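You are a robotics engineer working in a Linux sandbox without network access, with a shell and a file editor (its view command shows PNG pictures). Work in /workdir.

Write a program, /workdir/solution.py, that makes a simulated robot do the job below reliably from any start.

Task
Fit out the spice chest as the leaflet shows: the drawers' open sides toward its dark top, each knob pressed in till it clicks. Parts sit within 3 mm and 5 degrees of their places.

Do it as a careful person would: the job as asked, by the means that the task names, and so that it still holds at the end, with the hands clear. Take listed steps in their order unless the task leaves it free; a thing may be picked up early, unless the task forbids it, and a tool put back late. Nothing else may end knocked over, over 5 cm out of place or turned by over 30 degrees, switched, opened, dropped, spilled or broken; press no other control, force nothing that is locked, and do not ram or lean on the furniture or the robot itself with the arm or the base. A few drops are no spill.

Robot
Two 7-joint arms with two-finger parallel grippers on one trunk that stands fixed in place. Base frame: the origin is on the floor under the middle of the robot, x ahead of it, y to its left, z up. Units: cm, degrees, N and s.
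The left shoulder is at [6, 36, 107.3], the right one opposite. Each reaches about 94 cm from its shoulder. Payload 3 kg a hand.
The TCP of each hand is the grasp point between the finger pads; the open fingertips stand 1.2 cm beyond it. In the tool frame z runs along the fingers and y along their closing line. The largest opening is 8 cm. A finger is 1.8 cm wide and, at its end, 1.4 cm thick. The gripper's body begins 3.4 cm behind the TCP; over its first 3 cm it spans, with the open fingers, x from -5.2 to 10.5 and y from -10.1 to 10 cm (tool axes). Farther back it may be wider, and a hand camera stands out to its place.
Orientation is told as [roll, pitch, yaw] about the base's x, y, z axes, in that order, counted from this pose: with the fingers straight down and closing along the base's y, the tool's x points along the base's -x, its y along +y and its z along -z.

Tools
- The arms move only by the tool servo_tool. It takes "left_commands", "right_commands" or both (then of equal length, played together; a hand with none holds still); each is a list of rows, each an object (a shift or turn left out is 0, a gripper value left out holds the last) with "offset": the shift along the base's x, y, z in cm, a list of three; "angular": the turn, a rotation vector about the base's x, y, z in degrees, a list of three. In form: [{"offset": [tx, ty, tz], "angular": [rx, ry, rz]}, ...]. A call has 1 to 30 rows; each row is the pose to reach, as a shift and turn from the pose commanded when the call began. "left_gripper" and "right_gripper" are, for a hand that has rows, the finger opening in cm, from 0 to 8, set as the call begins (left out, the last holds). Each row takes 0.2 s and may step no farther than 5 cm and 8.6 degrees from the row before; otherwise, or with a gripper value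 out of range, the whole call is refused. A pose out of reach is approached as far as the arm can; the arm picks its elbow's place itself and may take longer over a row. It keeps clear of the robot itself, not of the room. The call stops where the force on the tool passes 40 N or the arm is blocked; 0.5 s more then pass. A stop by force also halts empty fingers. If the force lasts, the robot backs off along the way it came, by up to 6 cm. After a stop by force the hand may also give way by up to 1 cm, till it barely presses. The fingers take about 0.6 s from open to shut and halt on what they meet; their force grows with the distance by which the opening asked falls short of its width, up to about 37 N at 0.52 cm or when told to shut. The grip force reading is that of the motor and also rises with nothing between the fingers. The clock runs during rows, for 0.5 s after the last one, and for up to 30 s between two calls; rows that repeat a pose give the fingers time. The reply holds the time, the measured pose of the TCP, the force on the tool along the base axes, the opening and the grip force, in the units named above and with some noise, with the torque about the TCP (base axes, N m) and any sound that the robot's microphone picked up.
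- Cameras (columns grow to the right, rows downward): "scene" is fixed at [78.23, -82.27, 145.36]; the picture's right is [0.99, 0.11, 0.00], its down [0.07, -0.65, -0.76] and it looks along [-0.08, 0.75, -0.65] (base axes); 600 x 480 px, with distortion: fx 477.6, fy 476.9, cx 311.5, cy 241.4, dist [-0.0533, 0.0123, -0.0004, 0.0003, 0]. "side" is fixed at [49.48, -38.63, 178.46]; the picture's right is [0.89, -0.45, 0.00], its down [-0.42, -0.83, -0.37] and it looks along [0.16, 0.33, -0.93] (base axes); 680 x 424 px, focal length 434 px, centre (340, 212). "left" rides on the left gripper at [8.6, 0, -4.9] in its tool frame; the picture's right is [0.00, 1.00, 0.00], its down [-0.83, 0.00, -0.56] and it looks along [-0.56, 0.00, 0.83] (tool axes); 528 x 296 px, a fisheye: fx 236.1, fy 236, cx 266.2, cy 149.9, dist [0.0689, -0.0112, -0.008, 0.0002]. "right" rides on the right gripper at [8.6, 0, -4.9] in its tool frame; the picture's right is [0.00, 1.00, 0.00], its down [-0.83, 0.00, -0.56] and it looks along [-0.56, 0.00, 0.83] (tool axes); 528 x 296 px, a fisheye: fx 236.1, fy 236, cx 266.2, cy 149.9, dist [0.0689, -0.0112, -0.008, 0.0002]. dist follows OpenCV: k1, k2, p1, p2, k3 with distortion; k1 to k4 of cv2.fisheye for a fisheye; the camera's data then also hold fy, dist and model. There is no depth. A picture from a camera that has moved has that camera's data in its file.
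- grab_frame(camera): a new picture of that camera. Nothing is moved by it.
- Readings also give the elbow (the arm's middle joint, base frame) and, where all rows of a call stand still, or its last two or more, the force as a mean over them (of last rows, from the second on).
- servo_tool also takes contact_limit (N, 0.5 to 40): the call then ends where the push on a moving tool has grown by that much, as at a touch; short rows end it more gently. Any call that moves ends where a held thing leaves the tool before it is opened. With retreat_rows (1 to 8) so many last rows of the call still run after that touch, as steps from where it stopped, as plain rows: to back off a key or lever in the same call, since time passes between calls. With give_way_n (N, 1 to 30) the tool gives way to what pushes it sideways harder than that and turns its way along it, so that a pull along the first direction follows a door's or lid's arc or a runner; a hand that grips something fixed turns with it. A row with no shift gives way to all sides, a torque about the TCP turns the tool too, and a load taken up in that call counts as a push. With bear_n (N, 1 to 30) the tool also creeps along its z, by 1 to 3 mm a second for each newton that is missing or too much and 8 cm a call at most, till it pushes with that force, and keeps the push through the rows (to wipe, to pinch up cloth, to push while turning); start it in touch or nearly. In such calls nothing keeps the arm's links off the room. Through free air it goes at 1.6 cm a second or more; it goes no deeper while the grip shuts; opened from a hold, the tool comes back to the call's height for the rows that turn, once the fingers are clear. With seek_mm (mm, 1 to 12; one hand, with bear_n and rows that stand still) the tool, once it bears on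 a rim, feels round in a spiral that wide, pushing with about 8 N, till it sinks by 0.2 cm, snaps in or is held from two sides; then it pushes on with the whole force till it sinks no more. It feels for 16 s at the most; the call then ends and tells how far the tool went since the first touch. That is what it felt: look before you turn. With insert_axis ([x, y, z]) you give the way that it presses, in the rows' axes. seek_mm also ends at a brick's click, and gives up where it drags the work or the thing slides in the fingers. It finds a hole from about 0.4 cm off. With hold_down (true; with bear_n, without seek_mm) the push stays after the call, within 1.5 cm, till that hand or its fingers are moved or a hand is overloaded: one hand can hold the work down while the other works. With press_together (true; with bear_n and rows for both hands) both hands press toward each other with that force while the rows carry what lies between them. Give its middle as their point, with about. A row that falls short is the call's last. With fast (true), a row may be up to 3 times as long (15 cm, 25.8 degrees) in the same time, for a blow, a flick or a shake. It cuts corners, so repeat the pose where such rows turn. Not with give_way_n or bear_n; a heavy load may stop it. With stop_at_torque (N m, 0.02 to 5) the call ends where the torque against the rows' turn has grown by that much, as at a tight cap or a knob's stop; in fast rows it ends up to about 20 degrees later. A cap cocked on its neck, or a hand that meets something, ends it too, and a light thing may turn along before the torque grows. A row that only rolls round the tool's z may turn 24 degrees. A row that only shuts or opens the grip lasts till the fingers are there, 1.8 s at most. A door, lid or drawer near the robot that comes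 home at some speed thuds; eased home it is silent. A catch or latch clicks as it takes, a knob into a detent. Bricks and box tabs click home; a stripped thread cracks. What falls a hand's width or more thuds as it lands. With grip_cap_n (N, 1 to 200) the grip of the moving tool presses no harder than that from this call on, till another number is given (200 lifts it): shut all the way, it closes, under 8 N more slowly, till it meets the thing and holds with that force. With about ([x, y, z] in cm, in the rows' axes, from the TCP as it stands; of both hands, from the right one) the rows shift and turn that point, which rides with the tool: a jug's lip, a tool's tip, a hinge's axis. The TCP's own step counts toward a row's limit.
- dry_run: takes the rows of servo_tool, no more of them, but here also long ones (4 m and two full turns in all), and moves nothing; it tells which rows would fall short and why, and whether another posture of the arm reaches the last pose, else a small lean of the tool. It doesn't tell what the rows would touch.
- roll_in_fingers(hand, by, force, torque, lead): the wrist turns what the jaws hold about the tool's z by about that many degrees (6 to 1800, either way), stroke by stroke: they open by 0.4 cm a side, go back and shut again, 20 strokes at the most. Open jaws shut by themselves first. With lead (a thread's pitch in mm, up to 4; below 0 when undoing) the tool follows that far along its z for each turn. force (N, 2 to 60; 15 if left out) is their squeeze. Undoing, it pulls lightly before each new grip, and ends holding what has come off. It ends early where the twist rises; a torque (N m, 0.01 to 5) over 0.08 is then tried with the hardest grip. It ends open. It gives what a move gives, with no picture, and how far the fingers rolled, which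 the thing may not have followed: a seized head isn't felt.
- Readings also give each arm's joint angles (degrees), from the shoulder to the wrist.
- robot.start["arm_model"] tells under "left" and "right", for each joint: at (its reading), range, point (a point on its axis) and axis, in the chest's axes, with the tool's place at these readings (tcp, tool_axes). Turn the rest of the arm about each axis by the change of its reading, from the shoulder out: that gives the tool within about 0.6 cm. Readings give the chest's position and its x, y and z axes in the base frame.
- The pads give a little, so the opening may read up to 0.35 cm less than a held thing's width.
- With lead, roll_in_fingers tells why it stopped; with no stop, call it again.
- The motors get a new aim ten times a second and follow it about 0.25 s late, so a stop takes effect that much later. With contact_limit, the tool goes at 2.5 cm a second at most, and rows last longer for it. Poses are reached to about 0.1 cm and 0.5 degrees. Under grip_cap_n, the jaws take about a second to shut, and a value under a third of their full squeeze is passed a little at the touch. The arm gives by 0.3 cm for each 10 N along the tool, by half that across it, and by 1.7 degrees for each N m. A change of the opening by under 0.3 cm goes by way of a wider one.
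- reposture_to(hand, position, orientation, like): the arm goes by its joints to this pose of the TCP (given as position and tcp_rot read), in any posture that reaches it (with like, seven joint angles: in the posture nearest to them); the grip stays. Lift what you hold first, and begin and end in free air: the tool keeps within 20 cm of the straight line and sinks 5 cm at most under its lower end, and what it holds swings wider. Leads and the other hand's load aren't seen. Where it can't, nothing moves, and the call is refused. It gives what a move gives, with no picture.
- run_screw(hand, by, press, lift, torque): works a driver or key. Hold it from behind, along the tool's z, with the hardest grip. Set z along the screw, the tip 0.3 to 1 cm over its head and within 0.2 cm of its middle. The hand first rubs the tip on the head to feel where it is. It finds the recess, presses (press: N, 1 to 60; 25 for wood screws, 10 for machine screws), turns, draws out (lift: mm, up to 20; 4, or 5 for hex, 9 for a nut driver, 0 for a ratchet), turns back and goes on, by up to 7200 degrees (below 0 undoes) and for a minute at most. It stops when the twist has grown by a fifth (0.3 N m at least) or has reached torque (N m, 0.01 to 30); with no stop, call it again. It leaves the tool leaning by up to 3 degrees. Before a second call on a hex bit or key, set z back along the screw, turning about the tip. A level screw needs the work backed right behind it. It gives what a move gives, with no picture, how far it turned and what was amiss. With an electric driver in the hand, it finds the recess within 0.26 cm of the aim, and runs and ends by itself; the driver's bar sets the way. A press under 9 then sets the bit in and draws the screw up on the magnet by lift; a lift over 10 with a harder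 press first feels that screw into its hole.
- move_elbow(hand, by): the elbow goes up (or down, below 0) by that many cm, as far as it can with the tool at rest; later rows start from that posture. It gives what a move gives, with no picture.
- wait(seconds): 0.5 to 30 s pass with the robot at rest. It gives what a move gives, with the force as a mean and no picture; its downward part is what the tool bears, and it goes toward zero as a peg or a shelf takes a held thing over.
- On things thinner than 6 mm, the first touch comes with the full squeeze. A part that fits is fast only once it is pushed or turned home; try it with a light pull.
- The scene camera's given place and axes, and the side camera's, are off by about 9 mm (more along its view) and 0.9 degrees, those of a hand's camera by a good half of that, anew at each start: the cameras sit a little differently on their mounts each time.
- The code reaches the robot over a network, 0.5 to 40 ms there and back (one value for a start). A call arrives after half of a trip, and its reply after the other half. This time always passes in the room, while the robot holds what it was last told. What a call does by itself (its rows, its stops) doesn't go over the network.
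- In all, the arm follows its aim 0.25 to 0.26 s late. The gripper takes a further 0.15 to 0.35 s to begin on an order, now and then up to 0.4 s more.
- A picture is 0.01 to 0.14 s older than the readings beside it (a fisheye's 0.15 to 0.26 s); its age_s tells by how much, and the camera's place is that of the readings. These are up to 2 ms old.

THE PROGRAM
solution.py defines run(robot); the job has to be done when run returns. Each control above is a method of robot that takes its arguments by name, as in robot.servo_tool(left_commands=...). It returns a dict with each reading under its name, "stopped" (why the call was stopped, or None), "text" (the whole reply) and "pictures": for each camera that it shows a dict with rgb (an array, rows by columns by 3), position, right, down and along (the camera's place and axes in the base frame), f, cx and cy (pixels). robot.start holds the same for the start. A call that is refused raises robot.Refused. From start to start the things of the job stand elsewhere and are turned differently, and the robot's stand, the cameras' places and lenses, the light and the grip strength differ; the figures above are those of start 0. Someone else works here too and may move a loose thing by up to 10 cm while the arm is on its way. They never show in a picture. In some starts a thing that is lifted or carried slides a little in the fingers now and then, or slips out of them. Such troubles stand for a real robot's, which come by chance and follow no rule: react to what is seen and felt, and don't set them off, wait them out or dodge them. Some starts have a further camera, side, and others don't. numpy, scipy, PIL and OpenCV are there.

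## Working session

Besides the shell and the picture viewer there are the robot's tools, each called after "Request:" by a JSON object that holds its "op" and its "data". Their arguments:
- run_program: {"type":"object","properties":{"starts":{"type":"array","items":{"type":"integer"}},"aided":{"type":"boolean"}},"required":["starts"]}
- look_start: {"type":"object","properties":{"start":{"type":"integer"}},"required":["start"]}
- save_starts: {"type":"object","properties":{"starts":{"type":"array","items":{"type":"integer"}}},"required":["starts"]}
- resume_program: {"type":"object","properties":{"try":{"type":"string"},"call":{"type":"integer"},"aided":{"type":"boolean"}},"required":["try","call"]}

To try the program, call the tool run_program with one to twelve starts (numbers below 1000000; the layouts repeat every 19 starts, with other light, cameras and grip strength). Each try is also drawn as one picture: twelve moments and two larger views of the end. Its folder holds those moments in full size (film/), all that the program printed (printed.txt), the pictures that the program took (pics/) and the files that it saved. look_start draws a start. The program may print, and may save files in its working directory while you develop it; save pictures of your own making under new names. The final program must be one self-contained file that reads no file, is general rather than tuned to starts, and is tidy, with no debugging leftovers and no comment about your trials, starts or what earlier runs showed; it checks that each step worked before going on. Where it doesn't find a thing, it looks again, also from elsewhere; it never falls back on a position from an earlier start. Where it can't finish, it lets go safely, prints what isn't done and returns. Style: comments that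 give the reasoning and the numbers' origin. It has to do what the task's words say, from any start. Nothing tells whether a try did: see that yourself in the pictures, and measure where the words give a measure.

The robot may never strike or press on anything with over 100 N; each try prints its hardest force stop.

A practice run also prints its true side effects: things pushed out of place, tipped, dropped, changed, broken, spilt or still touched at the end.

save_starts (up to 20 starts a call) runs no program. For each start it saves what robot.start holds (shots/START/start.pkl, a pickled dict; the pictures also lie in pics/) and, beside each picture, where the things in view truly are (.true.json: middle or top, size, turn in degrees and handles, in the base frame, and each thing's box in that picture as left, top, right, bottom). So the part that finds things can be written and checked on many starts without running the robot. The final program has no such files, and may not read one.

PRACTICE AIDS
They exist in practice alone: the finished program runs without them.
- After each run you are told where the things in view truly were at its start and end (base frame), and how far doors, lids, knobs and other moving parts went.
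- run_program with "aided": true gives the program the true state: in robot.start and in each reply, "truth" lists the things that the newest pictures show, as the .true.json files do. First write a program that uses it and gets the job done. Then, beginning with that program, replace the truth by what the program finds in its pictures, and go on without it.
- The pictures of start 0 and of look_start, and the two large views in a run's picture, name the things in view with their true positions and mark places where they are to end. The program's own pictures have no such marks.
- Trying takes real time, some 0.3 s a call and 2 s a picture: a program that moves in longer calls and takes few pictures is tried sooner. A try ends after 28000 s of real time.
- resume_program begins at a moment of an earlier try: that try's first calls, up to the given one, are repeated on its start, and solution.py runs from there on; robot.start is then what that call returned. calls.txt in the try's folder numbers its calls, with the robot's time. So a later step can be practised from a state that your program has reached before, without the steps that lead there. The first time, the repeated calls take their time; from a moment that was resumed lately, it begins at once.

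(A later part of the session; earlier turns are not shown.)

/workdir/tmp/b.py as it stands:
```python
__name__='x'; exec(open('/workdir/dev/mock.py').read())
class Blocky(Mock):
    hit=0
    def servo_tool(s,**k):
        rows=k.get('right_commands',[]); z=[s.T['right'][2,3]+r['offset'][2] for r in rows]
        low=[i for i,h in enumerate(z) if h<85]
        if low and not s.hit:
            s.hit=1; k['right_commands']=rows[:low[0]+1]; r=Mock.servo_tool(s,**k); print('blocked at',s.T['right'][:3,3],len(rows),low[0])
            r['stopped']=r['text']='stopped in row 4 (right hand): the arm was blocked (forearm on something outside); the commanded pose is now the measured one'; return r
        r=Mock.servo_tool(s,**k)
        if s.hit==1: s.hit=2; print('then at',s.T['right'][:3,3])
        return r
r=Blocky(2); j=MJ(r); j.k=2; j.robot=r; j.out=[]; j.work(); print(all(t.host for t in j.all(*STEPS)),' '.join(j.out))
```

```bash
cd /workdir && md5sum solution.py old/solution_final_043.py && wc -l src/*.py && cat src/70_station.py
```

```text
6592597347aea6caf31cff949fe92cfd  solution.py
6592597347aea6caf31cff949fe92cfd  old/solution_final_043.py
    83 src/10_head.py
   122 src/20_shapes.py
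   175 src/25_kit.py
   148 src/27_room.py
   255 src/30_vision.py
   292 src/40_find.py
   141 src/45_fallen.py
   229 src/50_arm.py
   278 src/60_grips.py
   283 src/70_station.py
   655 src/80_job.py
  2661 total
# ---------------------------------------------------------------------------------------------
# Getting about, and keeping track of the things on the bench
# ---------------------------------------------------------------------------------------------
# In the order in which they are looked for: what is found earlier explains edges for the later.
KIT = {'case': 1, 'wide drawer': 1, 'small drawer': 4, 'rack': 1, 'lower shelf': 1, 'upper shelf': 1, 'rest': 1,
       'divider': 2, 'knob': 5}
# The left hand's tour, which the right one mirrors: x, y, z, yaw, lean about x and y.  Together the
# pictures show all of the bench within reach from several sides.
TOUR = ((58, 33, 101, 0, 0, 0), (66, 36, 100, 85, 0, 0), (75, 26, 101, 0, 0, 15), (70, 36, 100, -95, 0, 0),
        (80, 30, 101, -180, 0, -18), (80, 6, 102, -200, -8, -22), (70, 10, 99, -110, 0, 0), (62, 4, 98, -20, 0, 8))
QUARTERS = [np.array([x, y]) for x in (66, 84) for y in (-32, 0, 32)]  # middles of the bench's parts
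CLEARANCE = 1.5  # on the way; the arm cuts corners by up to 1 cm
SAG = 1.2  # more for a hand that carries something, which may slide down in the fingers
SURE = 4.0  # log odds; more than any one picture can give


def toward(direction, distance=24):
    """Merits for viewpoint(): best is to look from this direction and distance."""
    return (3 * (unit(EYES) @ unit(np.asarray(direction, float)) - 1)
            - 0.01 * np.abs(np.linalg.norm(EYES, axis=1) - distance))


class Station:
    """Both arms and all things of the job."""

    def __init__(self, robot):
        self.hands = [Hand(robot, 'left'), Hand(robot, 'right')]
        self.hands[0].other, self.hands[1].other = self.hands[::-1]
        self.things = [Thing(kind, np.eye(4)) for kind, number in KIT.items() for _ in range(number)]
        for thing in self.things:
            thing.lost = True
        self.case, self.rest = self.all('case')[0], self.all('rest')[0]
        # The bench's front edge, and the walls: until they are seen, as near as a parked hand allows.
        self.front, self.walls = None, walls_at(50)
        self.tours = self.reviews = 0  # each new one looks from other places than the last

    def all(self, *kinds):
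        return [thing for thing in self.things if thing.kind in kinds]

    @property
    def scene(self):
        return [thing for thing in self.things if not thing.lost]

    @property
    def standing(self):
        """What is neither in a hand nor fitted into the case."""
        return [thing for thing in self.things if not thing.host and all(hand.held is not thing for hand in self.hands)]

    def obstacles(self, *but, fitted=True):
        things = ([thing for thing in self.standing if thing not in but]
                  + [thing for thing in self.things if thing.host and fitted])
        return np.concatenate([solids_of(things), self.walls])

    def carry_along(self):
        """Keep the fitted parts with the case."""
        for thing in self.things:
            if thing.host:
                thing.pose = thing.host.pose @ thing.place

    def way(self, hand, target, opening):
        """Stops on a free way to the target: straight, or up, across and down, as low as may be."""
        fixed, arm = np.concatenate([self.obstacles()[:-len(self.walls)], BENCH_TOP]), hand.other.solids()[0]

        def clear(start, end, least):
            body = hand.solids([start] + hand.route([end], 0.4, start), opening)
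            apart = np.minimum(gaps(body, arm) - 1.8, gaps(body, self.walls) + 0.3)
            return gaps(body, fixed).min() >= least - 0.1 and apart.min() >= min(0, apart[0] - 0.1)

        at_start, at_end = np.minimum(CLEARANCE, gaps(hand.solids([hand.aim, target], opening), fixed))
        for sag, height in itertools.product((SAG, 0) if hand.held else (0,),
                                             (0, 82, 85, 88, 90, 92, 94, 97, 100, 104, 110)):
            first, last = raised(hand.side, hand.aim, height), raised(hand.side, target, height)
            if clear(first, last, CLEARANCE + sag) and clear(hand.aim, first, at_start) and clear(last, target, at_end):
                return [stop for stop, end in ((first, hand.aim), (last, target)) if height > end[2, 3]] + [target]
        return None

    def travel(self, hand, target, opening=None, ask=True):
        """Go by a free way.  With `ask`, the other hand gives way if it has to."""
        if hand.cramped and ask:
            self.tries(self.park, hand.other, False)
            self.tries(hand.uncramp)
        stops = self.way(hand, target, opening)
        for higher in (0, 14):
            if not stops and ask and not hand.other.held:
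                if not self.tries(self.park, hand.other, False, higher):
                    self.park(hand, False)
                    self.park(hand.other, False, higher)
                stops = self.way(hand, target, opening)
        stopped = hand.roam(stops, opening, self.walls[1:]) if stops else 'no way is free'
        if (stopped or np.linalg.norm(hand.tool[:3, 3] - target[:3, 3]) > 1
                or np.linalg.norm(turn_between(hand.tool, target)) > 3):
            hand.failures.append(target)
            raise Mishap(f'the {hand.side} hand did not arrive: {stopped or "out of reach"}')

    @staticmethod
    def tries(move, *arguments):
        """Make a move that the job can do without.  Tells whether it worked."""
        try:
            move(*arguments)
        except Mishap:
            return False
        return True

    def park(self, hand, ask=True, higher=0):
        target = shifted(PARKED[hand.side], higher * UP)
        if np.linalg.norm((hand.tool - target)[:3, 3]) > 1:
            self.travel(hand, target, ask=ask)

    def clear_for(self, hand, tools):
        """Send the other hand away if it would be close to this one at these poses."""
        if gaps(hand.solids(tools), hand.other.solids()[0]).min() < 2.5:
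            self.park(hand.other, not hand.held)

    def look_at(self, target, merits):
        """A picture by whichever free hand gets the better view; as a list, empty if neither can."""
        options = [(*viewpoint(hand, target, merits, self.obstacles()), hand) for hand in self.hands if not hand.held]
        _, tool, hand = min(options, key=lambda option: option[0])
        if tool is None:
            return []
        if np.linalg.norm(hand.other.tool[:2, 3] - target[:2]) < 22:
            self.park(hand.other)
        return [hand.look()] if self.tries(self.travel, hand, tool, 8.0) else []

    def look_round(self, place, azimuths):
        target = np.r_[place[:2], TABLE + 4]
        return [view for azimuth in np.radians(azimuths)
                for view in self.look_at(target, toward([np.cos(azimuth), np.sin(azimuth), 1.6], 30))]

    def tour(self):
        views, offset = [], level_pose(0, 0, 0, 140 * self.tours)[:3, 0] * 2.5 * (self.tours > 0)
        self.tours += 1
        self.park(self.hands[1])
        for hand, sign in zip(self.hands, (1, -1)):
            for x, y, z, yaw, about_x, about_y in TOUR:
                tool = tool_pose(offset + (x, sign * y, z), sign * yaw, (sign * about_x, about_y))
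                if not hand.held and self.tries(self.travel, hand, tool, 8.0):
                    views.append(hand.look())
            self.park(hand)
        return views

    def survey(self):
        """Find everything, and correct the cameras' mounts on it."""
        views = self.tour()
        learn_bench(views)
        front, left = bench_edges(views)
        self.walls = walls_at(left - 0.5)
        frame = calibrate_on_case(views)
        if frame is None:
            raise Mishap('the case is not to be seen')
        self.front, self.case.pose, self.case.lost = front, frame, False
        for _ in range(2):  # the more is found, the better the mounts are known, and the more is found
            fit([sliding(thing) for thing in self.scene], views, self.scene, (3, 2, 1.2), True)
            self.take_stock(views, BENCH)
        fit([sliding(thing) for thing in self.scene], views, self.scene, (1.5, 1), True)
        self.tell_faces(views)
        for thing in self.things:
            if thing.lost:
                raise Mishap(f'the {thing.kind} is not to be seen', self.case.middle)

    def vacant(self, kind):
        fitted = [thing.middle for thing in self.all(kind) if thing.host]
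        return [place for place in STEPS[kind]
                if all(np.linalg.norm(Thing(kind, self.case.pose @ place).middle - middle) > 1 for middle in fitted)]

    def take_stock(self, views, region, places=()):
        """Look for all that is lost: as it was laid out in the region, and fallen round the places."""
        if self.case.lost:
            self.find_case(views, region)
        for kind in KIT:
            # The shelves differ only by one groove, which tell_faces() reads.
            lost = [thing for thing in self.all(*(BOARDS[:2] if 'shelf' in kind else [kind])) if thing.lost]
            if not lost or kind in ('case', 'lower shelf'):
                continue
            known, area = self.scene, region
            shelves = [thing for thing in known if 'shelf' in thing.kind and thing in self.standing]
            if kind in ('rest', 'divider') and shelves and region is BENCH:
                area = around(shelves[0].middle, 18)
            guesses = (knob_guesses(views, area, known, len(lost), False) if kind == 'knob'
                       else upright_guesses(kind, views, area, known, len(lost)))
            options = rated(kind, guesses, views, known, sliding)
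            # An empty slot has a drawer's outline too, so any good sighting elsewhere comes before it.
            seats = [[self.case.pose @ thing.place] for thing in lost if thing.place is not None]
            options += [(min(merit, BELIEVED[kind] + 0.1) if 'drawer' in kind else merit, thing)
                        for merit, thing in rated(kind, seats, views, known, sliding)]
            for place in places if kind not in ('rest', 'rack') else ():
                if sum(merit > CERTAIN and not overlaps(thing, known) for merit, thing in options) < len(lost):
                    guesses = (knob_guesses(views, around(place, 24), known, len(lost), True) if kind == 'knob'
                               else fallen_guesses(kind, views, place, self.front, known, 6 + 4 * len(lost)))
                    # With twice the freedom a fit always gains a little.
                    options += [(merit - 0.05, thing) for merit, thing in rated(kind, guesses, views, known, tumbling)]
            for merit, found in sorted(options, key=lambda option: -option[0]):
                if lost and merit > BELIEVED[kind] - 0.08 * bool(places) and not overlaps(found, self.scene):
                    thing = min(lost, key=lambda thing: np.linalg.norm(thing.middle - found.middle))
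                    thing.pose, thing.lost, thing.signs = found.pose, False, np.zeros(2)
                    lost.remove(thing)
                    thing.bed_down()
                    self.note_if_in(thing)

    def note_if_in(self, part):
        """A part that has slipped over its opening may well have dropped into it."""
        if part.place is not None:
            seated = Thing(part.kind, self.case.pose @ part.place)
            offset, lined_up = part.middle - seated.middle, np.abs(part.pose[:3, :3].T @ seated.pose[:3, :3]).diagonal()
            if (np.linalg.norm(offset[:2]) < 0.6 and offset[2] < entry_of(part.kind) - 0.3
                    and (part.pose[2, 2] > 0.95 if part.kind == 'knob' else lined_up.min() > 0.99)):
                part.host, part.pose = self.case, seated.pose

    def find_case(self, views, region):
        trials, before = [], self.case.pose
        for frame in itertools.chain(*case_guesses(views, region)):
            self.case.pose = frame
            trials.append((self.confirm(self.case, views_of(frame[:3, 3], views)), self.case.pose))
        merit, frame = max(trials, key=lambda trial: trial[0], default=(0, None))
        self.case.lost = merit < BELIEVED['case']
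        self.case.pose = before if self.case.lost else frame
        self.carry_along()

    def tell_faces(self, views):
        """Settle which side of each drawer is open, and which face of which shelf has no groove."""
        things = [thing for thing in self.standing
                  if not thing.lost and ('drawer' in thing.kind or 'shelf' in thing.kind)]
        for thing in things:
            read_faces(thing, views, self.scene)
        lower, upper = self.all(*BOARDS[:2])
        for thing in things:
            for side, slant in ((-1, 0), (1, 0), (-1, 0.7), (1, 0.7), (-1, -0.7), (1, -0.7), (None, 0)):
                if thing is lower and upper in things and upper.signs.min() < lower.signs.min():
                    lower.pose, upper.pose, lower.signs, upper.signs = upper.pose, lower.pose, upper.signs, lower.signs
                if thing.signs[0] > thing.signs[1]:
                    thing.turn_round()
                plain = thing is not lower or upper not in things or lower.signs[0] < min(0, upper.signs.min()) - SURE
                if thing is upper or side is None or plain and thing.signs[1] - thing.signs[0] > SURE:
                    break
                for view in self.look_at(thing.middle, toward(thing.pose[:3, :3] @ [slant, side, 0] + 0.8 * UP)):
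                    for seen in things:
                        read_faces(seen, [view], self.scene)

    def confirm(self, thing, views, span=1.2):
        """Correct a thing's place from close views, and tell how well they then bear it out."""
        start, trials = thing.pose, []
        for search in (False, True):
            thing.pose = start
            if search:
                align(sliding(thing), views, self.scene, (span, span, 0, 0, 0, 6 * (thing.kind != 'knob')))
            self.carry_along()
            fit([sliding(thing, 0.5, 4)], views, self.scene, (2, 1.2, 1.0))
            self.carry_along()
            trials.append((rating(thing, views, self.scene) - 0.02 * search, thing.pose))
        merit, frame = max(trials, key=lambda trial: trial[0])
        thing.pose = frame if merit > 0.8 * DOUBTED[thing.kind] else start
        self.carry_along()
        return merit

    def expect(self, thing, views):
        """As confirm(), for a thing that has to be there before the hand may go on."""
        if self.confirm(thing, views) < DOUBTED[thing.kind]:
            thing.lost = True
            raise Mishap(f'the {thing.kind} is not where it was', thing.middle)

    def check_round(self, place, views):
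        """Correct the things round a place, and note those that the views do not bear out."""
        for thing in self.standing:
            if not thing.lost and np.linalg.norm(thing.middle[:2] - place[:2]) < 24:
                merit = self.confirm(thing, views)
                thing.lost = merit < DOUBTED[thing.kind] and support(thing, views, self.scene)[1] > 30

    def review(self, place):
        """Look at a place again and correct what is known there.  While a thing is missing, look from
        more sides, and at last over the whole bench."""
        azimuths = np.array([120, 240, 180, 50, 310]) + 12 * (self.reviews % 3 - 1)
        self.reviews += 1
        views = self.look_round(place, azimuths[:2])
        self.check_round(place, views)
        if any(thing.lost for thing in self.things):
            views += self.look_round(place, azimuths[2:])
            self.check_round(place, views)
            self.take_stock(views, around(place, 24), [place])
        if any(thing.lost for thing in self.things):
            views += self.tour()
            self.take_stock(views, BENCH, QUARTERS)
        self.tell_faces(views)
```

```bash
cd /workdir && cat src/80_job.py
```

```text
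# ---------------------------------------------------------------------------------------------
# The job
# ---------------------------------------------------------------------------------------------
TOUCH = 2.5  # N; five times the force reading's noise, and too little to push the case away
HOVER = 6.5  # above a thing that is to be touched: a part that sticks in its opening stands that high
# How a part may lie in the fingers (tool axes): the pads leave it free only to slide and pivot between them.
PLAY = np.array([0.3, 0.05, 0.3, 0.3, 3.0, 0.3])
ASKEW = np.array([0.3, 0.15, 0.3, 6.0, 3.0, 1.3])  # if it has jammed between them
# Ever wider searches for a held part: its play, a pivot to begin with, the spans of align(), and
# by how much the result has to be better for that.
SEARCHES = ([(PLAY, 0, (), 0.0), (PLAY, 0, (0.9, 0, 0.9, 0, 9, 0), 0.05), (ASKEW, 0, (0.9, 0, 0.9, 9, 9, 0), 0.1)]
            + [(PLAY, pivot, (1.8, 0, 1.8, 0, 9, 0), 0.18) for pivot in (0, -17, 17, -34, 34, -51, 51, -68, 68)])
GAUGED = 0.5  # share of a held part's edges that show; where it is rightly gauged, 0.6 and more do


def spare_of(kind):
    """How far above its seat a part may be let go, where the fingers have no room to follow it."""
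    return 0.15 if kind == 'knob' else 2.8


class Job(Station):
    """Every action is planned anew from what is known, so that the work goes on after any mishap."""

    def __init__(self, robot):
        super().__init__(robot)
        self.drawn = np.zeros(3)  # how far the rest has been drawn from its place
        self.failed = collections.Counter()  # how often each means of regrasping has failed with each part

    def loose(self, kind):
        return [thing for thing in self.all(kind) if not thing.host]

    def seats(self, part):
        return [self.case.pose @ place @ turn for place in self.vacant(part.kind) for turn in part.symmetries()]

    def holds(self, things):
        holders = [hand for hand in self.hands if hand.held in things]
        return [Holds(hand, thing, self.obstacles(thing)) for thing in things for hand in holders or self.hands
                if hand.held in (thing, None) and (hand.held or not holders) and not thing.lost]

    # -----------------------------------------------------------------------------------------
    # Taking and leaving
    # -----------------------------------------------------------------------------------------
    def grasp(self, plan):
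        hand, thing = plan.hand, plan.thing
        self.clear_for(hand, [thing.pose @ plan.pick])
        self.travel(hand, backed_off(thing.pose @ plan.pick, 7), opening_for(plan.width))
        hand.failures.append(thing.pose @ plan.pick)  # until it has worked
        self.expect(thing, [hand.look()])
        arrived = self.reach(plan, backed_off)
        # It may have been moved while the hand came down.
        views = [hand.look()]
        gone = self.confirm(thing, views) < 0.6 * DOUBTED[thing.kind] and support(thing, views, self.scene)[1] > 15
        astray = np.linalg.norm((thing.pose @ plan.pick - hand.tool)[:3, 3]) > 1.0
        self.pinch(plan, arrived and not astray and not gone, backed_off)

    def reach(self, plan, off):
        """Bring the open fingers round a thing, from the side that `off` leads to.  Tells whether
        nothing stopped them."""
        hand, pick = plan.hand, plan.thing.pose @ plan.pick
        hand.settle(off(pick, 2.6))
        hand.move(pick, pace=0.1, contact_limit=5)
        return np.linalg.norm((pick - hand.tool)[:3, 3]) < 0.4

    def pinch(self, plan, ready, off):
        """Shut the fingers if they are ready, and withdraw unless they then have the thing."""
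        hand, thing = plan.hand, plan.thing
        if ready:
            hand.set_opening(0)
            askew = thing.kind == 'knob' and abs(plan.grip[2, 1]) > 0.01  # it may turn as the fingers meet it
            if hand.opening > 1 if askew else abs(hand.opening - plan.width + 0.05) < 0.3:
                miss = to_local(hand.tool, (thing.pose @ plan.pick)[:3, 3]) * [1, 0, 1]  # the fingers centre it
                hand.held, hand.hold, hand.width = thing, shifted(inverse(plan.grip), miss), hand.opening
                hand.failures.pop()
                return
            hand.set_opening(opening_for(plan.width))
        hand.move(off(hand.aim, 5))
        raise Mishap(f'the fingers did not get the {thing.kind}', thing.middle)

    def take(self, plan):
        if not plan.hand.held:
            self.grasp(plan)
            self.lift(plan.hand)

    def lift(self, hand):
        hand.move(shifted(hand.aim, 2.5 * UP), pace=0.15)

    def release(self, hand, off=backed_off, distance=3):
        hand.held = None
        hand.set_opening(opening_for(hand.width))
        hand.move(off(hand.aim, distance), pace=0.3)

    def watch(self, hand, lowest):
        """Bring the other hand's camera to where it sees the held part's broad side, since the hand's
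        own camera sees it only edge on.  Tells whether it got to such a place."""
        part, watcher = hand.held, hand.other
        corners = to_local(hand.tool, part.middle + np.minimum(0.8 * (part.corners - part.middle), [9, 9, -0.4]))
        target = np.r_[part.middle[:2], part.corners[:, 2].min()]
        boxes = hand_boxes(hand.opening) + [[-0.3] * 3, [0.3] * 3]
        shown = np.array([1 - behind(boxes, eye, corners).mean() for eye in to_local(hand.tool, EYES + target)])
        merits = 2 * shown * np.abs(unit(EYES) @ hand.tool[:3, 1]) - 0.01 * np.linalg.norm(EYES, axis=1)
        busy = hand.solids([shifted(hand.tool, UP), lowest]).reshape(-1, 5, 3)
        cost, tool = viewpoint(watcher, target, merits, np.concatenate([busy, self.walls]))
        arrived = cost < 0 and bool(self.way(watcher, tool, 8.0)) and self.tries(self.travel, watcher, tool, 8.0)
        if gaps(watcher.solids(), busy)[0] < 1.0:  # the arm picks its elbow's place itself
            self.park(watcher, False)
            return False
        return arrived

    def gauge(self, hand, watched, hosts=()):
        """Measure how the part lies in the fingers, in the same pictures as what it is to go into."""
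        part, views = hand.held, [hand.look()]
        if watched:
            views.append(hand.other.look())
            views[1].slack = 5 * SHAKE  # the arms do not agree with each other as well as each with itself
        if hosts:
            self.expect(self.case, views)
        start, trials = [thing.pose for thing in (part, *hosts)], []
        for play, pivot, spans, doubt in SEARCHES:
            if len(trials) > 1 and max(merit for merit, _ in trials) > GAUGED:
                break
            for thing, frame in zip((part, *hosts), start):
                thing.pose = frame
            part.pose = hand.tool @ pose(turn=(0, pivot, 0)) @ hand.hold
            if spans:
                align(Freedom(part, hand.tool, play), views, self.scene, spans)
            freedoms = [sliding(host, 0.3, 1) if host is self.case else sliding(host, 0.1, 0.5) for host in hosts]
            fit([Freedom(part, hand.tool, play)] + freedoms, views, self.scene, (3, 2, 1.2, 1.0))
            trials.append((support(part, views, self.scene)[0] - doubt, [thing.pose for thing in (part, *hosts)]))
        merit, frames = max(trials, key=lambda trial: trial[0])
        for thing, frame in zip((part, *hosts), frames):
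            thing.pose = frame
            if thing.host:
                thing.place = inverse(thing.host.pose) @ frame
        self.carry_along()
        hand.hold = inverse(hand.tool) @ part.pose
        if 'drawer' in part.kind and merit > GAUGED:
            read_faces(part, views, self.scene)
            if part.signs[0] > part.signs[1]:
                part.turn_round()
                hand.hold = inverse(hand.tool) @ part.pose
                raise Mishap(f'the {part.kind} is the other way round')
        if np.linalg.norm(turn_between(start[0], part.pose)) > 14:  # the hand may have no room to make up for it
            raise Mishap(f'the {part.kind} has turned in the fingers')
        return merit

    def put_down(self, hand, goal):
        part, hand.held.place = hand.held, None
        self.clear_for(hand, [goal @ inverse(hand.hold)])
        self.travel(hand, shifted(goal, 2 * UP) @ inverse(hand.hold))
        self.gauge(hand, self.watch(hand, goal @ inverse(hand.hold)))
        hand.settle(shifted(goal, 0.5 * UP) @ inverse(hand.hold))
        hand.creep(1.5, TOUCH)
        if part.middle[2] - to_world(goal, part.centre)[2] > 0.6:
            hand.failures.append(hand.tool)
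            self.lift(hand)
            raise Mishap(f'something is under the {part.kind}', part.middle)
        self.release(hand, distance=7)
        part.pose = goal
        self.expect(part, [hand.look()])

    # -----------------------------------------------------------------------------------------
    # Fitting
    # -----------------------------------------------------------------------------------------
    def insert(self, hand, place):
        """Fit the held part, whose seat is `place` in the case's frame."""
        part, entry = hand.held, entry_of(hand.held.kind)
        host, part.place, hand.clicked = self.case, place, False
        if part.kind == 'knob':
            host = min(self.all('small drawer', 'wide drawer'),
                       key=lambda drawer: np.linalg.norm((drawer.place - place)[:3, 3]))
            place = inverse(host.place) @ place
            place[:2, 3] = 0

        def tool_at(height):
            return shifted(host.pose @ place @ inverse(hand.hold), height * UP)

        def height():
            return part.pose[2, 3] + (part.pose[2, :3] @ part.centre) - Thing(part.kind, host.pose @ place).middle[2]

        hosts = list(dict.fromkeys([self.case, host]))
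        self.clear_for(hand, [tool_at(0)])
        self.travel(hand, tool_at(entry + 2))
        watched = self.watch(hand, tool_at(0))
        for attempt in range(4):
            self.gauge(hand, watched, hosts)
            hand.settle(tool_at(entry + 0.3))
            if self.enter(hand, entry, height, attempt) and self.lower(hand, watched, hosts, tool_at, height):
                break
            hand.move(shifted(hand.aim, (entry + 2 - height()) * UP), pace=0.2)
        else:
            hand.failures.append(tool_at(spare_of(part.kind)))
            raise Mishap(f'the {part.kind} does not go in', self.case.middle)
        self.release(hand)
        part.host, part.place = self.case, inverse(self.case.pose) @ host.pose @ place
        self.carry_along()
        self.press(hand, part)

    def enter(self, hand, entry, height, attempt):
        """Start the part in its opening.  Where it meets a rim, feel for the opening."""
        kind = hand.held.kind
        bite = min(0.9, entry - 0.15)
        if not hand.creep(0.3 + bite, TOUCH) or hand.clicked or height() < entry - 0.6:
            return True
        if kind == 'knob' or kind == 'divider' and attempt:
            hand.play([hand.aim], bear_n=4, seek_mm=4, insert_axis=[0, 0, -1])
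        else:
            # Along the part's length is where the gauging is least sure.
            along, across = hand.held.pose[:3, :2].T
            phase = np.linspace(0, 2 * np.pi, 25)[1:]
            hand.play([shifted(hand.aim, 0.3 * np.sin(angle) * along + 0.08 * attempt * np.sin(4 * angle) * across)
                       for angle in phase], bear_n=3)
        return hand.clicked or height() < entry - 0.6

    def lower(self, hand, watched, hosts, tool_at, height):
        """Take a started part down as far as the fingers have room.  Tells whether it got there."""
        part = hand.held
        if part.kind == 'knob':
            hand.creep(max(0.1, height() + 0.3), 8)
            # The click counts for more than the gauged height: lifted now, it would take its drawer along.
            return hand.clicked or height() < 0.3
        # One end may have stayed on the rim, with the part pivoting in the fingers.
        self.gauge(hand, watched, hosts)
        if height() > DEPTH - 0.5 or np.linalg.norm(turn_between(hand.tool, tool_at(0))) > 2:
            return False
        heights = np.arange(0, spare_of(part.kind) + 0.1, 0.2)
        room = gaps(arm_solids(hand.side, np.array([tool_at(h) for h in heights]), opening_for(hand.width)),
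                    self.obstacles())
        lowest = heights[np.argmax(np.r_[room[:-1] > 0.1, True])]
        hand.move(shifted(hand.aim, min(0.0, lowest - height()) * UP), pace=0.08, contact_limit=7)
        return height() < lowest + 1.0

    def hover(self, points, obstacles):
        """Bring shut fingers over the first of the points, turned so that they could touch all of them.
        Returns the hand, or None."""
        tools = np.array([shifted(POKES, point + 0.6 * UP) for point in points])
        options = []
        for hand in self.hands:
            above = shifted(tools[0], HOVER * UP)
            costs = (strain(hand.side, above) + hand.reluctance(above)
                     + np.mean([poking(hand, row, obstacles) for row in tools], axis=0))
            options.append((costs.min(), hand, tools[:, costs.argmin()]))
        cost, hand, path = min(options, key=lambda option: option[0])
        if np.isinf(cost):
            return None
        self.clear_for(hand, path)
        self.travel(hand, shifted(path[0], HOVER * UP), 0.0)
        return hand

    def press(self, hand, part):
        """Press a part home with the shut fingertips, which also feel whether it is all the way down."""
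        top = part.corners[:, 2].max()
        tips = solids(hand_boxes(0.0)[FINGERS], hand.tool)
        under = hand.tool[2, 3] - (tips[:, 3, 2] - (np.abs(tips[:, :3, 2]) * tips[:, 4]).sum(axis=1)).min()
        target = hand.tool.copy()
        target[:3, 3] = np.r_[part.middle[:2] - FINGERTIP * hand.tool[:2, 2], top + under]
        hand.set_opening(0)
        hand.move(shifted(target, max(2.5, hand.aim[2, 3] - target[2, 3]) * UP))
        hand.move(shifted(target, 0.4 * UP), pace=0.08, contact_limit=6)
        for force in (8, 20):
            touched = hand.creep(hand.tool[2, 3] - target[2, 3] + 0.7, force)
            proud = hand.tool[2, 3] - target[2, 3]  # at home it is within 0.1 of nothing
            if not touched or proud < 0.18 and (hand.clicked or part.kind != 'knob'):
                break
        hand.move(shifted(hand.aim, 4 * UP))
        part.home = bool(touched) and -0.5 < proud < 0.28
        if not part.home:
            part.host, part.place, part.lost = None, None, True
            raise Mishap(f'the {part.kind} is not felt at home', part.middle)

    # -----------------------------------------------------------------------------------------
    # Making room
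    # -----------------------------------------------------------------------------------------
    def stands(self, holds, rank, reserved):
        """Poses in which a part could be left, with their costs: spot by spot, the best first."""
< truncated lines 275-378 >
...s self.rest and self.rests(thing)]
        blocking = {}
        for thing in self.standing:
            if thing is not base and thing not in riders and not thing.lost:
                shape, now = solids_of([thing]), gaps(ends[length == 0], solids_of([thing]))[0]
                # Beside the case there must also be room for the hand that is to take it.
                room = ({'knob': 4.2, 'small drawer': 2.6, 'wide drawer': 2.6}.get(thing.kind, 1)
                        if base is self.case else 0.5)
                blocking[thing] = ((gaps(sweeps, shape) < min(0.7, now - 0.05))
                                   | (gaps(ends[order], shape, 5.0) < min(room, now - 0.05)))
                costs[order] += blocking[thing] * (1.0 if thing.kind in STEPS and thing.kind not in BOARDS else 99)
        for k in np.argsort(costs[order])[:40]:
            if length[order[k]] == 0:
                break
            blockers = [thing for thing in blocking if blocking[thing][k]]
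            if any(self.set_aside(thing, sweeps[k]) for thing in blockers):
                return True
            if not blockers and self.slide(base, riders, shifts[order[k]]):
                return True
        return False

    def rests(self, thing):
        """Whether it is a board that stands in the rest."""
        return (thing.kind in BOARDS and abs(thing.corners[:, 2].min() - TABLE - REST_FLOOR) < 0.3
                and abs(thing.pose[2, 2]) > 0.99)

    def slide(self, base, riders, shift):
        """Draw the case by a wall, or the rest by a board in it, along the bench."""
        plans = []
        for handle in riders or [base]:
            others = self.obstacles(handle)
            for hand in self.hands:
                holds = Holds(hand, handle, others)
                holds.obstacles = self.obstacles(base, *riders, fitted=base is not self.case)
                # The less the pull turns it, the better the grip holds.
                lever = np.cross((handle.pose @ holds.grips)[:, :3, 3] - base.middle, unit(shift))[:, 2]
                holds.costs = holds.costs + 0.15 * np.abs(lever) + 0.5 * (handle.kind == 'divider')
                plans.append(None if hand.held else holds.best([shifted(handle.pose, shift)]))
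        plan = cheapest(plans)
        if not plan:
            return False
        hand = plan.hand
        self.clear_for(hand, [plan.goal @ plan.grip])
        self.grasp(plan)
        goal = shifted(hand.aim, shift)
        start, before = plan.thing.pose, {thing: thing.pose for thing in [base] + riders}
        try:
            hand.move(goal, pace=0.1, contact_limit=15)
        finally:
            shift = (plan.thing.pose - start)[:3, 3] * [1, 1, 0]
            self.drawn += shift * (base is self.rest)
            for thing, frame in before.items():
                thing.pose = shifted(frame, shift)
            self.carry_along()
            if hand.held:
                self.release(hand)
        self.review(base.middle)
        return True

    def case_needs(self):
        """For each side, the places still to be filled with boards or drawers that lie nearer to that arm."""
        needs = collections.defaultdict(list)
        for kind in list(STEPS)[:-1]:
            middles = [thing.middle for thing in self.loose(kind) if not thing.lost]
            if middles:
                side = 'left' if np.mean(middles, axis=0)[1] > 0 else 'right'
                needs[side] += [to_world(self.case.pose, place[:3, 3] + (DEPTH + 4) * UP)
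                                for place in self.vacant(kind)]
        return needs

    def uncover(self, part):
        """Move something that keeps the hands from gripping or touching a part.  Tells whether anything
        was done."""
        fixed = np.concatenate([solids_of(self.all('rest', 'rack')), self.walls])
        movable = [thing for thing in self.standing
                   if thing is not part and not thing.lost and thing.kind not in ('rest', 'rack')]
        trouble = [5 if thing.kind in BOARDS else 3 for thing in movable]
        ways = scoops(part) if part.kind == 'knob' and not part.upright else None
        options = []
        for hand in self.hands:
            holds, touches = Holds(hand, part, fixed, ways=ways), shifted(POKES, part.top + 0.6 * UP)
            costs = np.r_[holds.costs, (12 if ways else 5) + poking(hand, touches, fixed)]
            arms = arm_solids(hand.side, np.concatenate([part.pose @ holds.picks, touches]),
                              np.r_[opening_for(holds.widths), np.zeros(len(touches))])[np.isfinite(costs)]
            blocks = np.array([gaps(arms, solids_of([thing]), 0.1) < 0 for thing in movable]).T
            options += zip(costs[np.isfinite(costs)] + blocks @ trouble, arms,
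                           map(tuple, blocks), itertools.repeat(hand))
        tried = set()
        for _, arm, blocked, hand in sorted(options, key=lambda option: option[0]):
            if (blocked, hand) not in tried and len(tried) < 6 and any(blocked):
                tried.add((blocked, hand))
                for thing in itertools.compress(movable, blocked):
                    if (self.make_way(thing, {}, grown(arm, 1.5)) if thing is self.case
                            else self.set_aside(thing, arm, [0])):
                        return True
        return False

    def way_out(self, part):
        """Shifts that lead a part round the other things to a place where a hand can grip it from above."""
        steps = np.arange(-24, 25, 2.0)
        shifts, here = np.dstack(np.meshgrid(steps, steps, [0], indexing='ij')), (len(steps) // 2,) * 2
        others = np.concatenate([self.obstacles(part), solids(self.case.bounds, self.case.pose)])

        def everywhere(frame):
            return shifted(np.tile(frame, (len(steps) ** 2, 1, 1)), shifts.reshape(-1, 3))

        bedded, ends = part.bedded()[0], []
        grips, widths, costs = grips_of(part.kind)
        tools = bedded @ grips
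        costs = costs + np.where(gaps(solids(hand_boxes(widths), tools), BENCH_TOP) > 0.05,
                                 (posture('left', tools)[2] / 25) ** 2, np.inf)
        for k, side in itertools.product(np.argsort(costs)[:6], SHOULDER):
            ends.append(strain(side, everywhere(tools[k]))
                        + crowding(side, everywhere(tools[k]), np.full(len(steps) ** 2, widths[k]), grown(others, 0.7)))
        room, gap = (gaps(solids(part.bounds, everywhere(frame)), others)
                     for frame in (bedded, shifted(part.pose, 0.3 * UP)))
        ends, gap = (np.where(room > 0.5, np.min(ends, axis=0), np.inf).reshape(shifts.shape[:2]),
                     gap.reshape(shifts.shape[:2]))
        # It may brush past things, but not go through them.
        tolls = 0.3 + 3 * np.maximum(0, min(0.3, gap[here]) - gap) ** 2
        tolls[part.corners[:, 0].min() + shifts[..., 0] < min(self.front + 3, part.corners[:, 0].min())] = np.inf
        costs, ends[here] = ends, np.inf
        for _ in range(2 * len(steps)):
            costs = np.minimum(ends, ndimage.minimum_filter(costs + tolls, 3, mode='constant', cval=np.inf))
        cells = [here]
        while costs[cells[-1]] < min(ends[cells[-1]], 20):
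            near = [cell for cell in np.ndindex(costs.shape) if np.abs(np.subtract(cell, cells[-1])).max() == 1]
            cells.append(min(near, key=lambda cell: costs[cell] + tolls[cell]
                             + 1e-3 * np.hypot(*np.subtract(cell, cells[-1]))))
        return shifts[tuple(np.transpose(cells))]

    def drag(self, part):
        """Draw a part that offers no grip into the open, with the fingertips resting on it.  Tells
        whether there was a way to."""
        shifts = [] if self.rests(part) else self.way_out(part)
        for count in range(len(shifts), 1, -1):
            hand = self.hover(part.top + shifts[:count], self.obstacles(part))
            if hand:
                hand.move(shifted(hand.aim, -(HOVER - 1.2) * UP), pace=0.15, contact_limit=4)
                hand.creep(2.5, TOUCH)
                rows = hand.route([shifted(hand.aim, shift) for shift in shifts[1:count]], 0.3, hand.aim)
                hand.play(rows[:30], bear_n=3)
                before = part.middle
                part.pose, part.lost = shifted(part.pose, (hand.tool[:3, 3] - part.top) * [1, 1, 0]), True
                hand.move(shifted(hand.aim, 5 * UP))
                self.review(part.middle)
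                if np.linalg.norm(part.middle - before) < 0.7:
                    raise Mishap(f'the {part.kind} has not come along')
                return True
        return False

    # -----------------------------------------------------------------------------------------
    # The steps
    # -----------------------------------------------------------------------------------------
    def fit_one(self, parts):
        """Take one of the parts to a place of its kind, if a single grip does for that."""
        kind = parts[0].kind
        plan = cheapest(hold.best(self.seats(parts[0]), spare=spare_of(kind), most_lean=46 if kind == 'knob' else 32)
                        for hold in self.holds(parts))
        # What has failed with the part held as it is would fail again: it has to be gripped anew first.
        if not plan or plan.hand.held and plan.hand.reluctance(plan.goal @ plan.grip):
            return False
        place = inverse(self.case.pose) @ plan.goal
        self.take(plan)
        self.insert(plan.hand, place)
        return True

    def stand_up(self, part):
        return self.set_aside(part, ranks=[0])

    def fetch(self, knob):
        """Carry a knob that lies far off, or close to something, into the open just as it lies."""
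        ways = scoops(knob)
        return self.set_aside(knob, ranks=[3],
                              holds=[Holds(hand, knob, self.obstacles(knob), ways=ways) for hand in self.hands])

    def regrasp(self, part):
        """Make a part easier to fit, by the first means that there is.  One that has failed twice goes
        to the end of the list.  Tells whether there was any."""
        means = [self.stand_up, self.hand_over, self.set_aside]
        if not any(hand.held for hand in self.hands):
            if part.upright:  # it would fall over if it were dragged
                means += [self.uncover, self.drag]
            elif part.kind == 'knob':  # it may roll from under the fingertips
                means += [self.fetch, self.uncover, self.drag]
            else:
                means += [self.drag, self.uncover]
        for way in sorted(means, key=lambda way: self.failed[way, part] // 2):
            self.failed[way, part] += 1  # until it has worked
            done = way(part)
            self.failed[way, part] -= 1
            if done:
                return True
        return False

    def advance(self, kind):
        """Do the next thing that brings a part of this kind nearer to its place."""
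        held = [hand.held for hand in self.hands if hand.held]
        for part in self.all(kind):
            if part.host and not part.home and not held:
                hand = self.hover([np.r_[part.middle[:2], part.corners[:, 2].max()]], self.obstacles(fitted=False))
                if not hand:
                    raise Mishap(f'no finger gets to the {kind}', part.middle)
                self.press(hand, part)
                return
        over_case = solids(self.case.bounds + [[1, 1, 0], [-1, -1, 9]], self.case.pose)
        strays = [thing for thing in self.standing
                  if thing.kind in STEPS and not thing.lost and gaps(solids_of([thing])[None], over_case)[0] < 0]
        parts = held or strays or [thing for thing in self.loose(kind) if not thing.lost]
        if self.case.lost or not parts:
            raise Mishap(f'the {"case" if self.case.lost else kind} is not to be seen', self.case.middle)
        # One that has fallen is the hardest to fit, so it gets the first choice of places.
        fallen = [part for part in parts if not part.upright]
        if not (held or strays or fallen):
            tops = [part.middle + (part.half[2] + 1) * UP for part in parts if self.rests(part)]
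            if (self.make_way(self.case, self.case_needs())
                    or tops and self.make_way(self.rest, {'left' if tops[0][1] > 0 else 'right': tops})):
                return
        for group in (fallen, parts):
            due = [part for part in group if part.kind == kind]
            if due and self.fit_one(due) or any(map(self.regrasp, group)):
                return
        raise Mishap(f'no grip gets the {parts[0].kind} to its place', parts[0].middle)

    def inspect(self):
        """Look the finished chest over.  A knob that is not seen in its place is felt for again."""
        views = self.look_round(self.case.middle, (140, 220))
        self.expect(self.case, views)
        for knob in self.all('knob'):
            knob.home = rating(knob, views, self.scene) > DOUBTED['knob']

    def work(self):
        """Go on until all is fitted, or until too many actions or mishaps have not got one more part in."""
        place, inspected, most, actions, mishaps = None, False, 0, 0, 0
        while actions < 25 and mishaps < 8:
            undone = [kind for kind in STEPS for part in self.all(kind) if not part.home]
            if len(self.things) - len(undone) > most:
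                most, actions, mishaps = len(self.things) - len(undone), 0, 0
            actions += 1
            try:
                if self.front is None:
                    self.survey()
                elif place is not None:
                    self.review(place)
                elif undone:
                    self.advance(undone[0])
                elif not inspected:
                    self.inspect()
                    inspected = True
                else:
                    return
                place = None
            except Mishap as mishap:
                print(f'Trouble: {mishap}.')
                place, mishaps = mishap.place, mishaps + 1

    def finish(self):
        """Leave nothing in the hands and the hands clear, and tell how things stand."""
        for hand in self.hands:
            if hand.held:
                self.tries(self.set_aside, hand.held)
            if hand.held:  # let it down where it is, until it rests on something
                self.tries(lambda: hand.move(shifted(hand.aim, (TABLE - hand.held.corners[:, 2].min()) * UP),
                                             pace=0.1, contact_limit=4))
                self.tries(self.release, hand)
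        for hand in self.hands:
            if not self.tries(self.park, hand):
                self.tries(hand.move, raised(hand.side, hand.aim, 100))
        undone = [part.kind for part in self.all(*STEPS) if not part.home]
        print('Not fitted: ' + ', '.join(undone) + '.' if undone else 'The chest is fitted out.')


def run(robot):
    job = Job(robot)
    try:
        job.work()
    finally:
        job.finish()
```

```bash
cd /workdir && cat /tmp/b.py; echo ------; cat dev/mock5.py; echo ------; cat dev/mock.sh; ps aux | grep python | head
```

```text
import sys; sys.argv=['x']
__name__='m'
exec(open('/workdir/dev/mock.py').read())
import json
def tool_from(f):
    j=json.load(open(f)); R=np.array([j['right'],j['down'],j['along']]).T
    M=np.array([[0,1,0],[-.829,0,-.559],[-.559,0,.829]]).T; Rt=Rotation.from_matrix(R@np.linalg.inv(M)).as_matrix(); T=np.eye(4); T[:3,:3]=Rt; T[:3,3]=np.array(j['position'])-Rt@[8.6,0,-4.9]; return T
r=Mock(8); D='/workdir/runs/044_start198/pics/'
r.T={'left':tool_from(D+'563_left.json'),'right':tool_from(D+'555_right.json')}; r.o['left']=3.3; r.start=r.reply()
j=MJ(r); j.k=8; j.robot=r; j.out=[]; j.park=lambda h:None; j.survey(); del j.park
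L,R=j.hands
for h in j.hands: print(h.side,h.tool[:3,3],tool_angles(h.side,h.tool),h.swivel)
print('gap',gaps(L.solids(),R.solids()[0],10))
for h in j.hands:
  for ht in (0,90,100,110):
    a,b=raised(h.side,h.aim,ht),raised(h.side,PARKED[h.side],ht)
    print(h.side,ht,gaps(h.solids([h.aim]+h.route([a],.4,h.aim)),h.other.solids()[0],10).round(1)[::2],gaps(h.solids([a]+h.route([b],.4,a)),h.other.solids()[0],10).round(1)[::3])
------
# can the arms always get apart again after one has watched the other?  mock5.py range
__name__='x'; exec(open('/workdir/dev/mock.py').read())
import builtins
bad=n=w=0; t0=time.time()
for k in eval(sys.argv[1]):
    rng=np.random.default_rng(k); r=Mock(k); j=MJ(r); j.k=k%19; j.robot=r; j.out=[]; j.survey()
    j.case.pose=level_pose(rng.uniform(68,73),rng.uniform(-9,3),TABLE,rng.uniform(-180,180))
    for kind,places in STEPS.items():
        for t,p in zip(j.all(kind),places): t.host,t.place,t.home=j.case,p,True
    j.carry_along(); t=j.all(['knob','small drawer','knob','divider'][k%4])[0]; t.host=t.place=None; t.home=False
    h=j.hands[rng.integers(2)]; G,W,_=grips_of(t.kind)
    while True:
        S=t.stances(rng.integers(2)); goal=level_pose(rng.uniform(58,82),rng.uniform(-48,48),0,rng.uniform(-180,180))@S[rng.integers(len(S))]
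        if np.sign(SHOULDER[h.side][1])*goal[1,3]>10: continue
        t.pose=goal
        if gaps(solids(t.bounds,goal)[None],j.obstacles(t))[0]<2.5: continue
        c=strain(h.side,goal@G)+strain(h.side,shifted(goal@G,6*UP)); ok=np.flatnonzero(np.isfinite(c))
        if not len(ok): continue
        i=ok[np.argmin(c[ok]+rng.uniform(0,40,len(ok)))]
        if np.isfinite(crowding(h.side,(goal@G[i])[None],W[i:i+1],j.obstacles(t))[0]): break
    r.T[h.side]=shifted(goal@G[i],2*UP); r.o[h.side]=W[i]; h.read(r.reply()); h.aim=h.tool.copy(); h.held,h.hold,h.width=t,inverse(G[i]),W[i]
    try: j.put_down(h,goal)
    except Mishap as m: continue
    n+=1; w+='nw' not in j.out; st=[(x.tool[:3,3].round(),tool_angles(x.side,x.tool).round()) for x in j.hands]; g=gaps(h.solids(),h.other.solids()[0])[0]
    a=j.hands[rng.integers(2)]
    if not (j.tries(j.park,a) and j.tries(j.park,a.other)): bad+=1; builtins.print('STUCK',k,h.side,t.kind,*st[0],*st[1],f'{g:.1f}')
    elif r.notes: builtins.print('notes',k,sorted(set(r.notes))[-1])
builtins.print('n',n,'watched',w,'stuck',bad,f'cpu{time.time()-t0:.0f}')
------
#!/bin/bash
cd /workdir; (python3 dev/mock.py "list($1)[::2]" > tmp/m0.txt 2>&1 & python3 dev/mock.py "list($1)[1::2]" > tmp/m1.txt 2>&1; wait); cat tmp/m0.txt tmp/m1.txt | sort -s -n -k1,1
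agent     3433  0.0  0.0   4320  2660 ?        S    14:21   0:00 grep python
```

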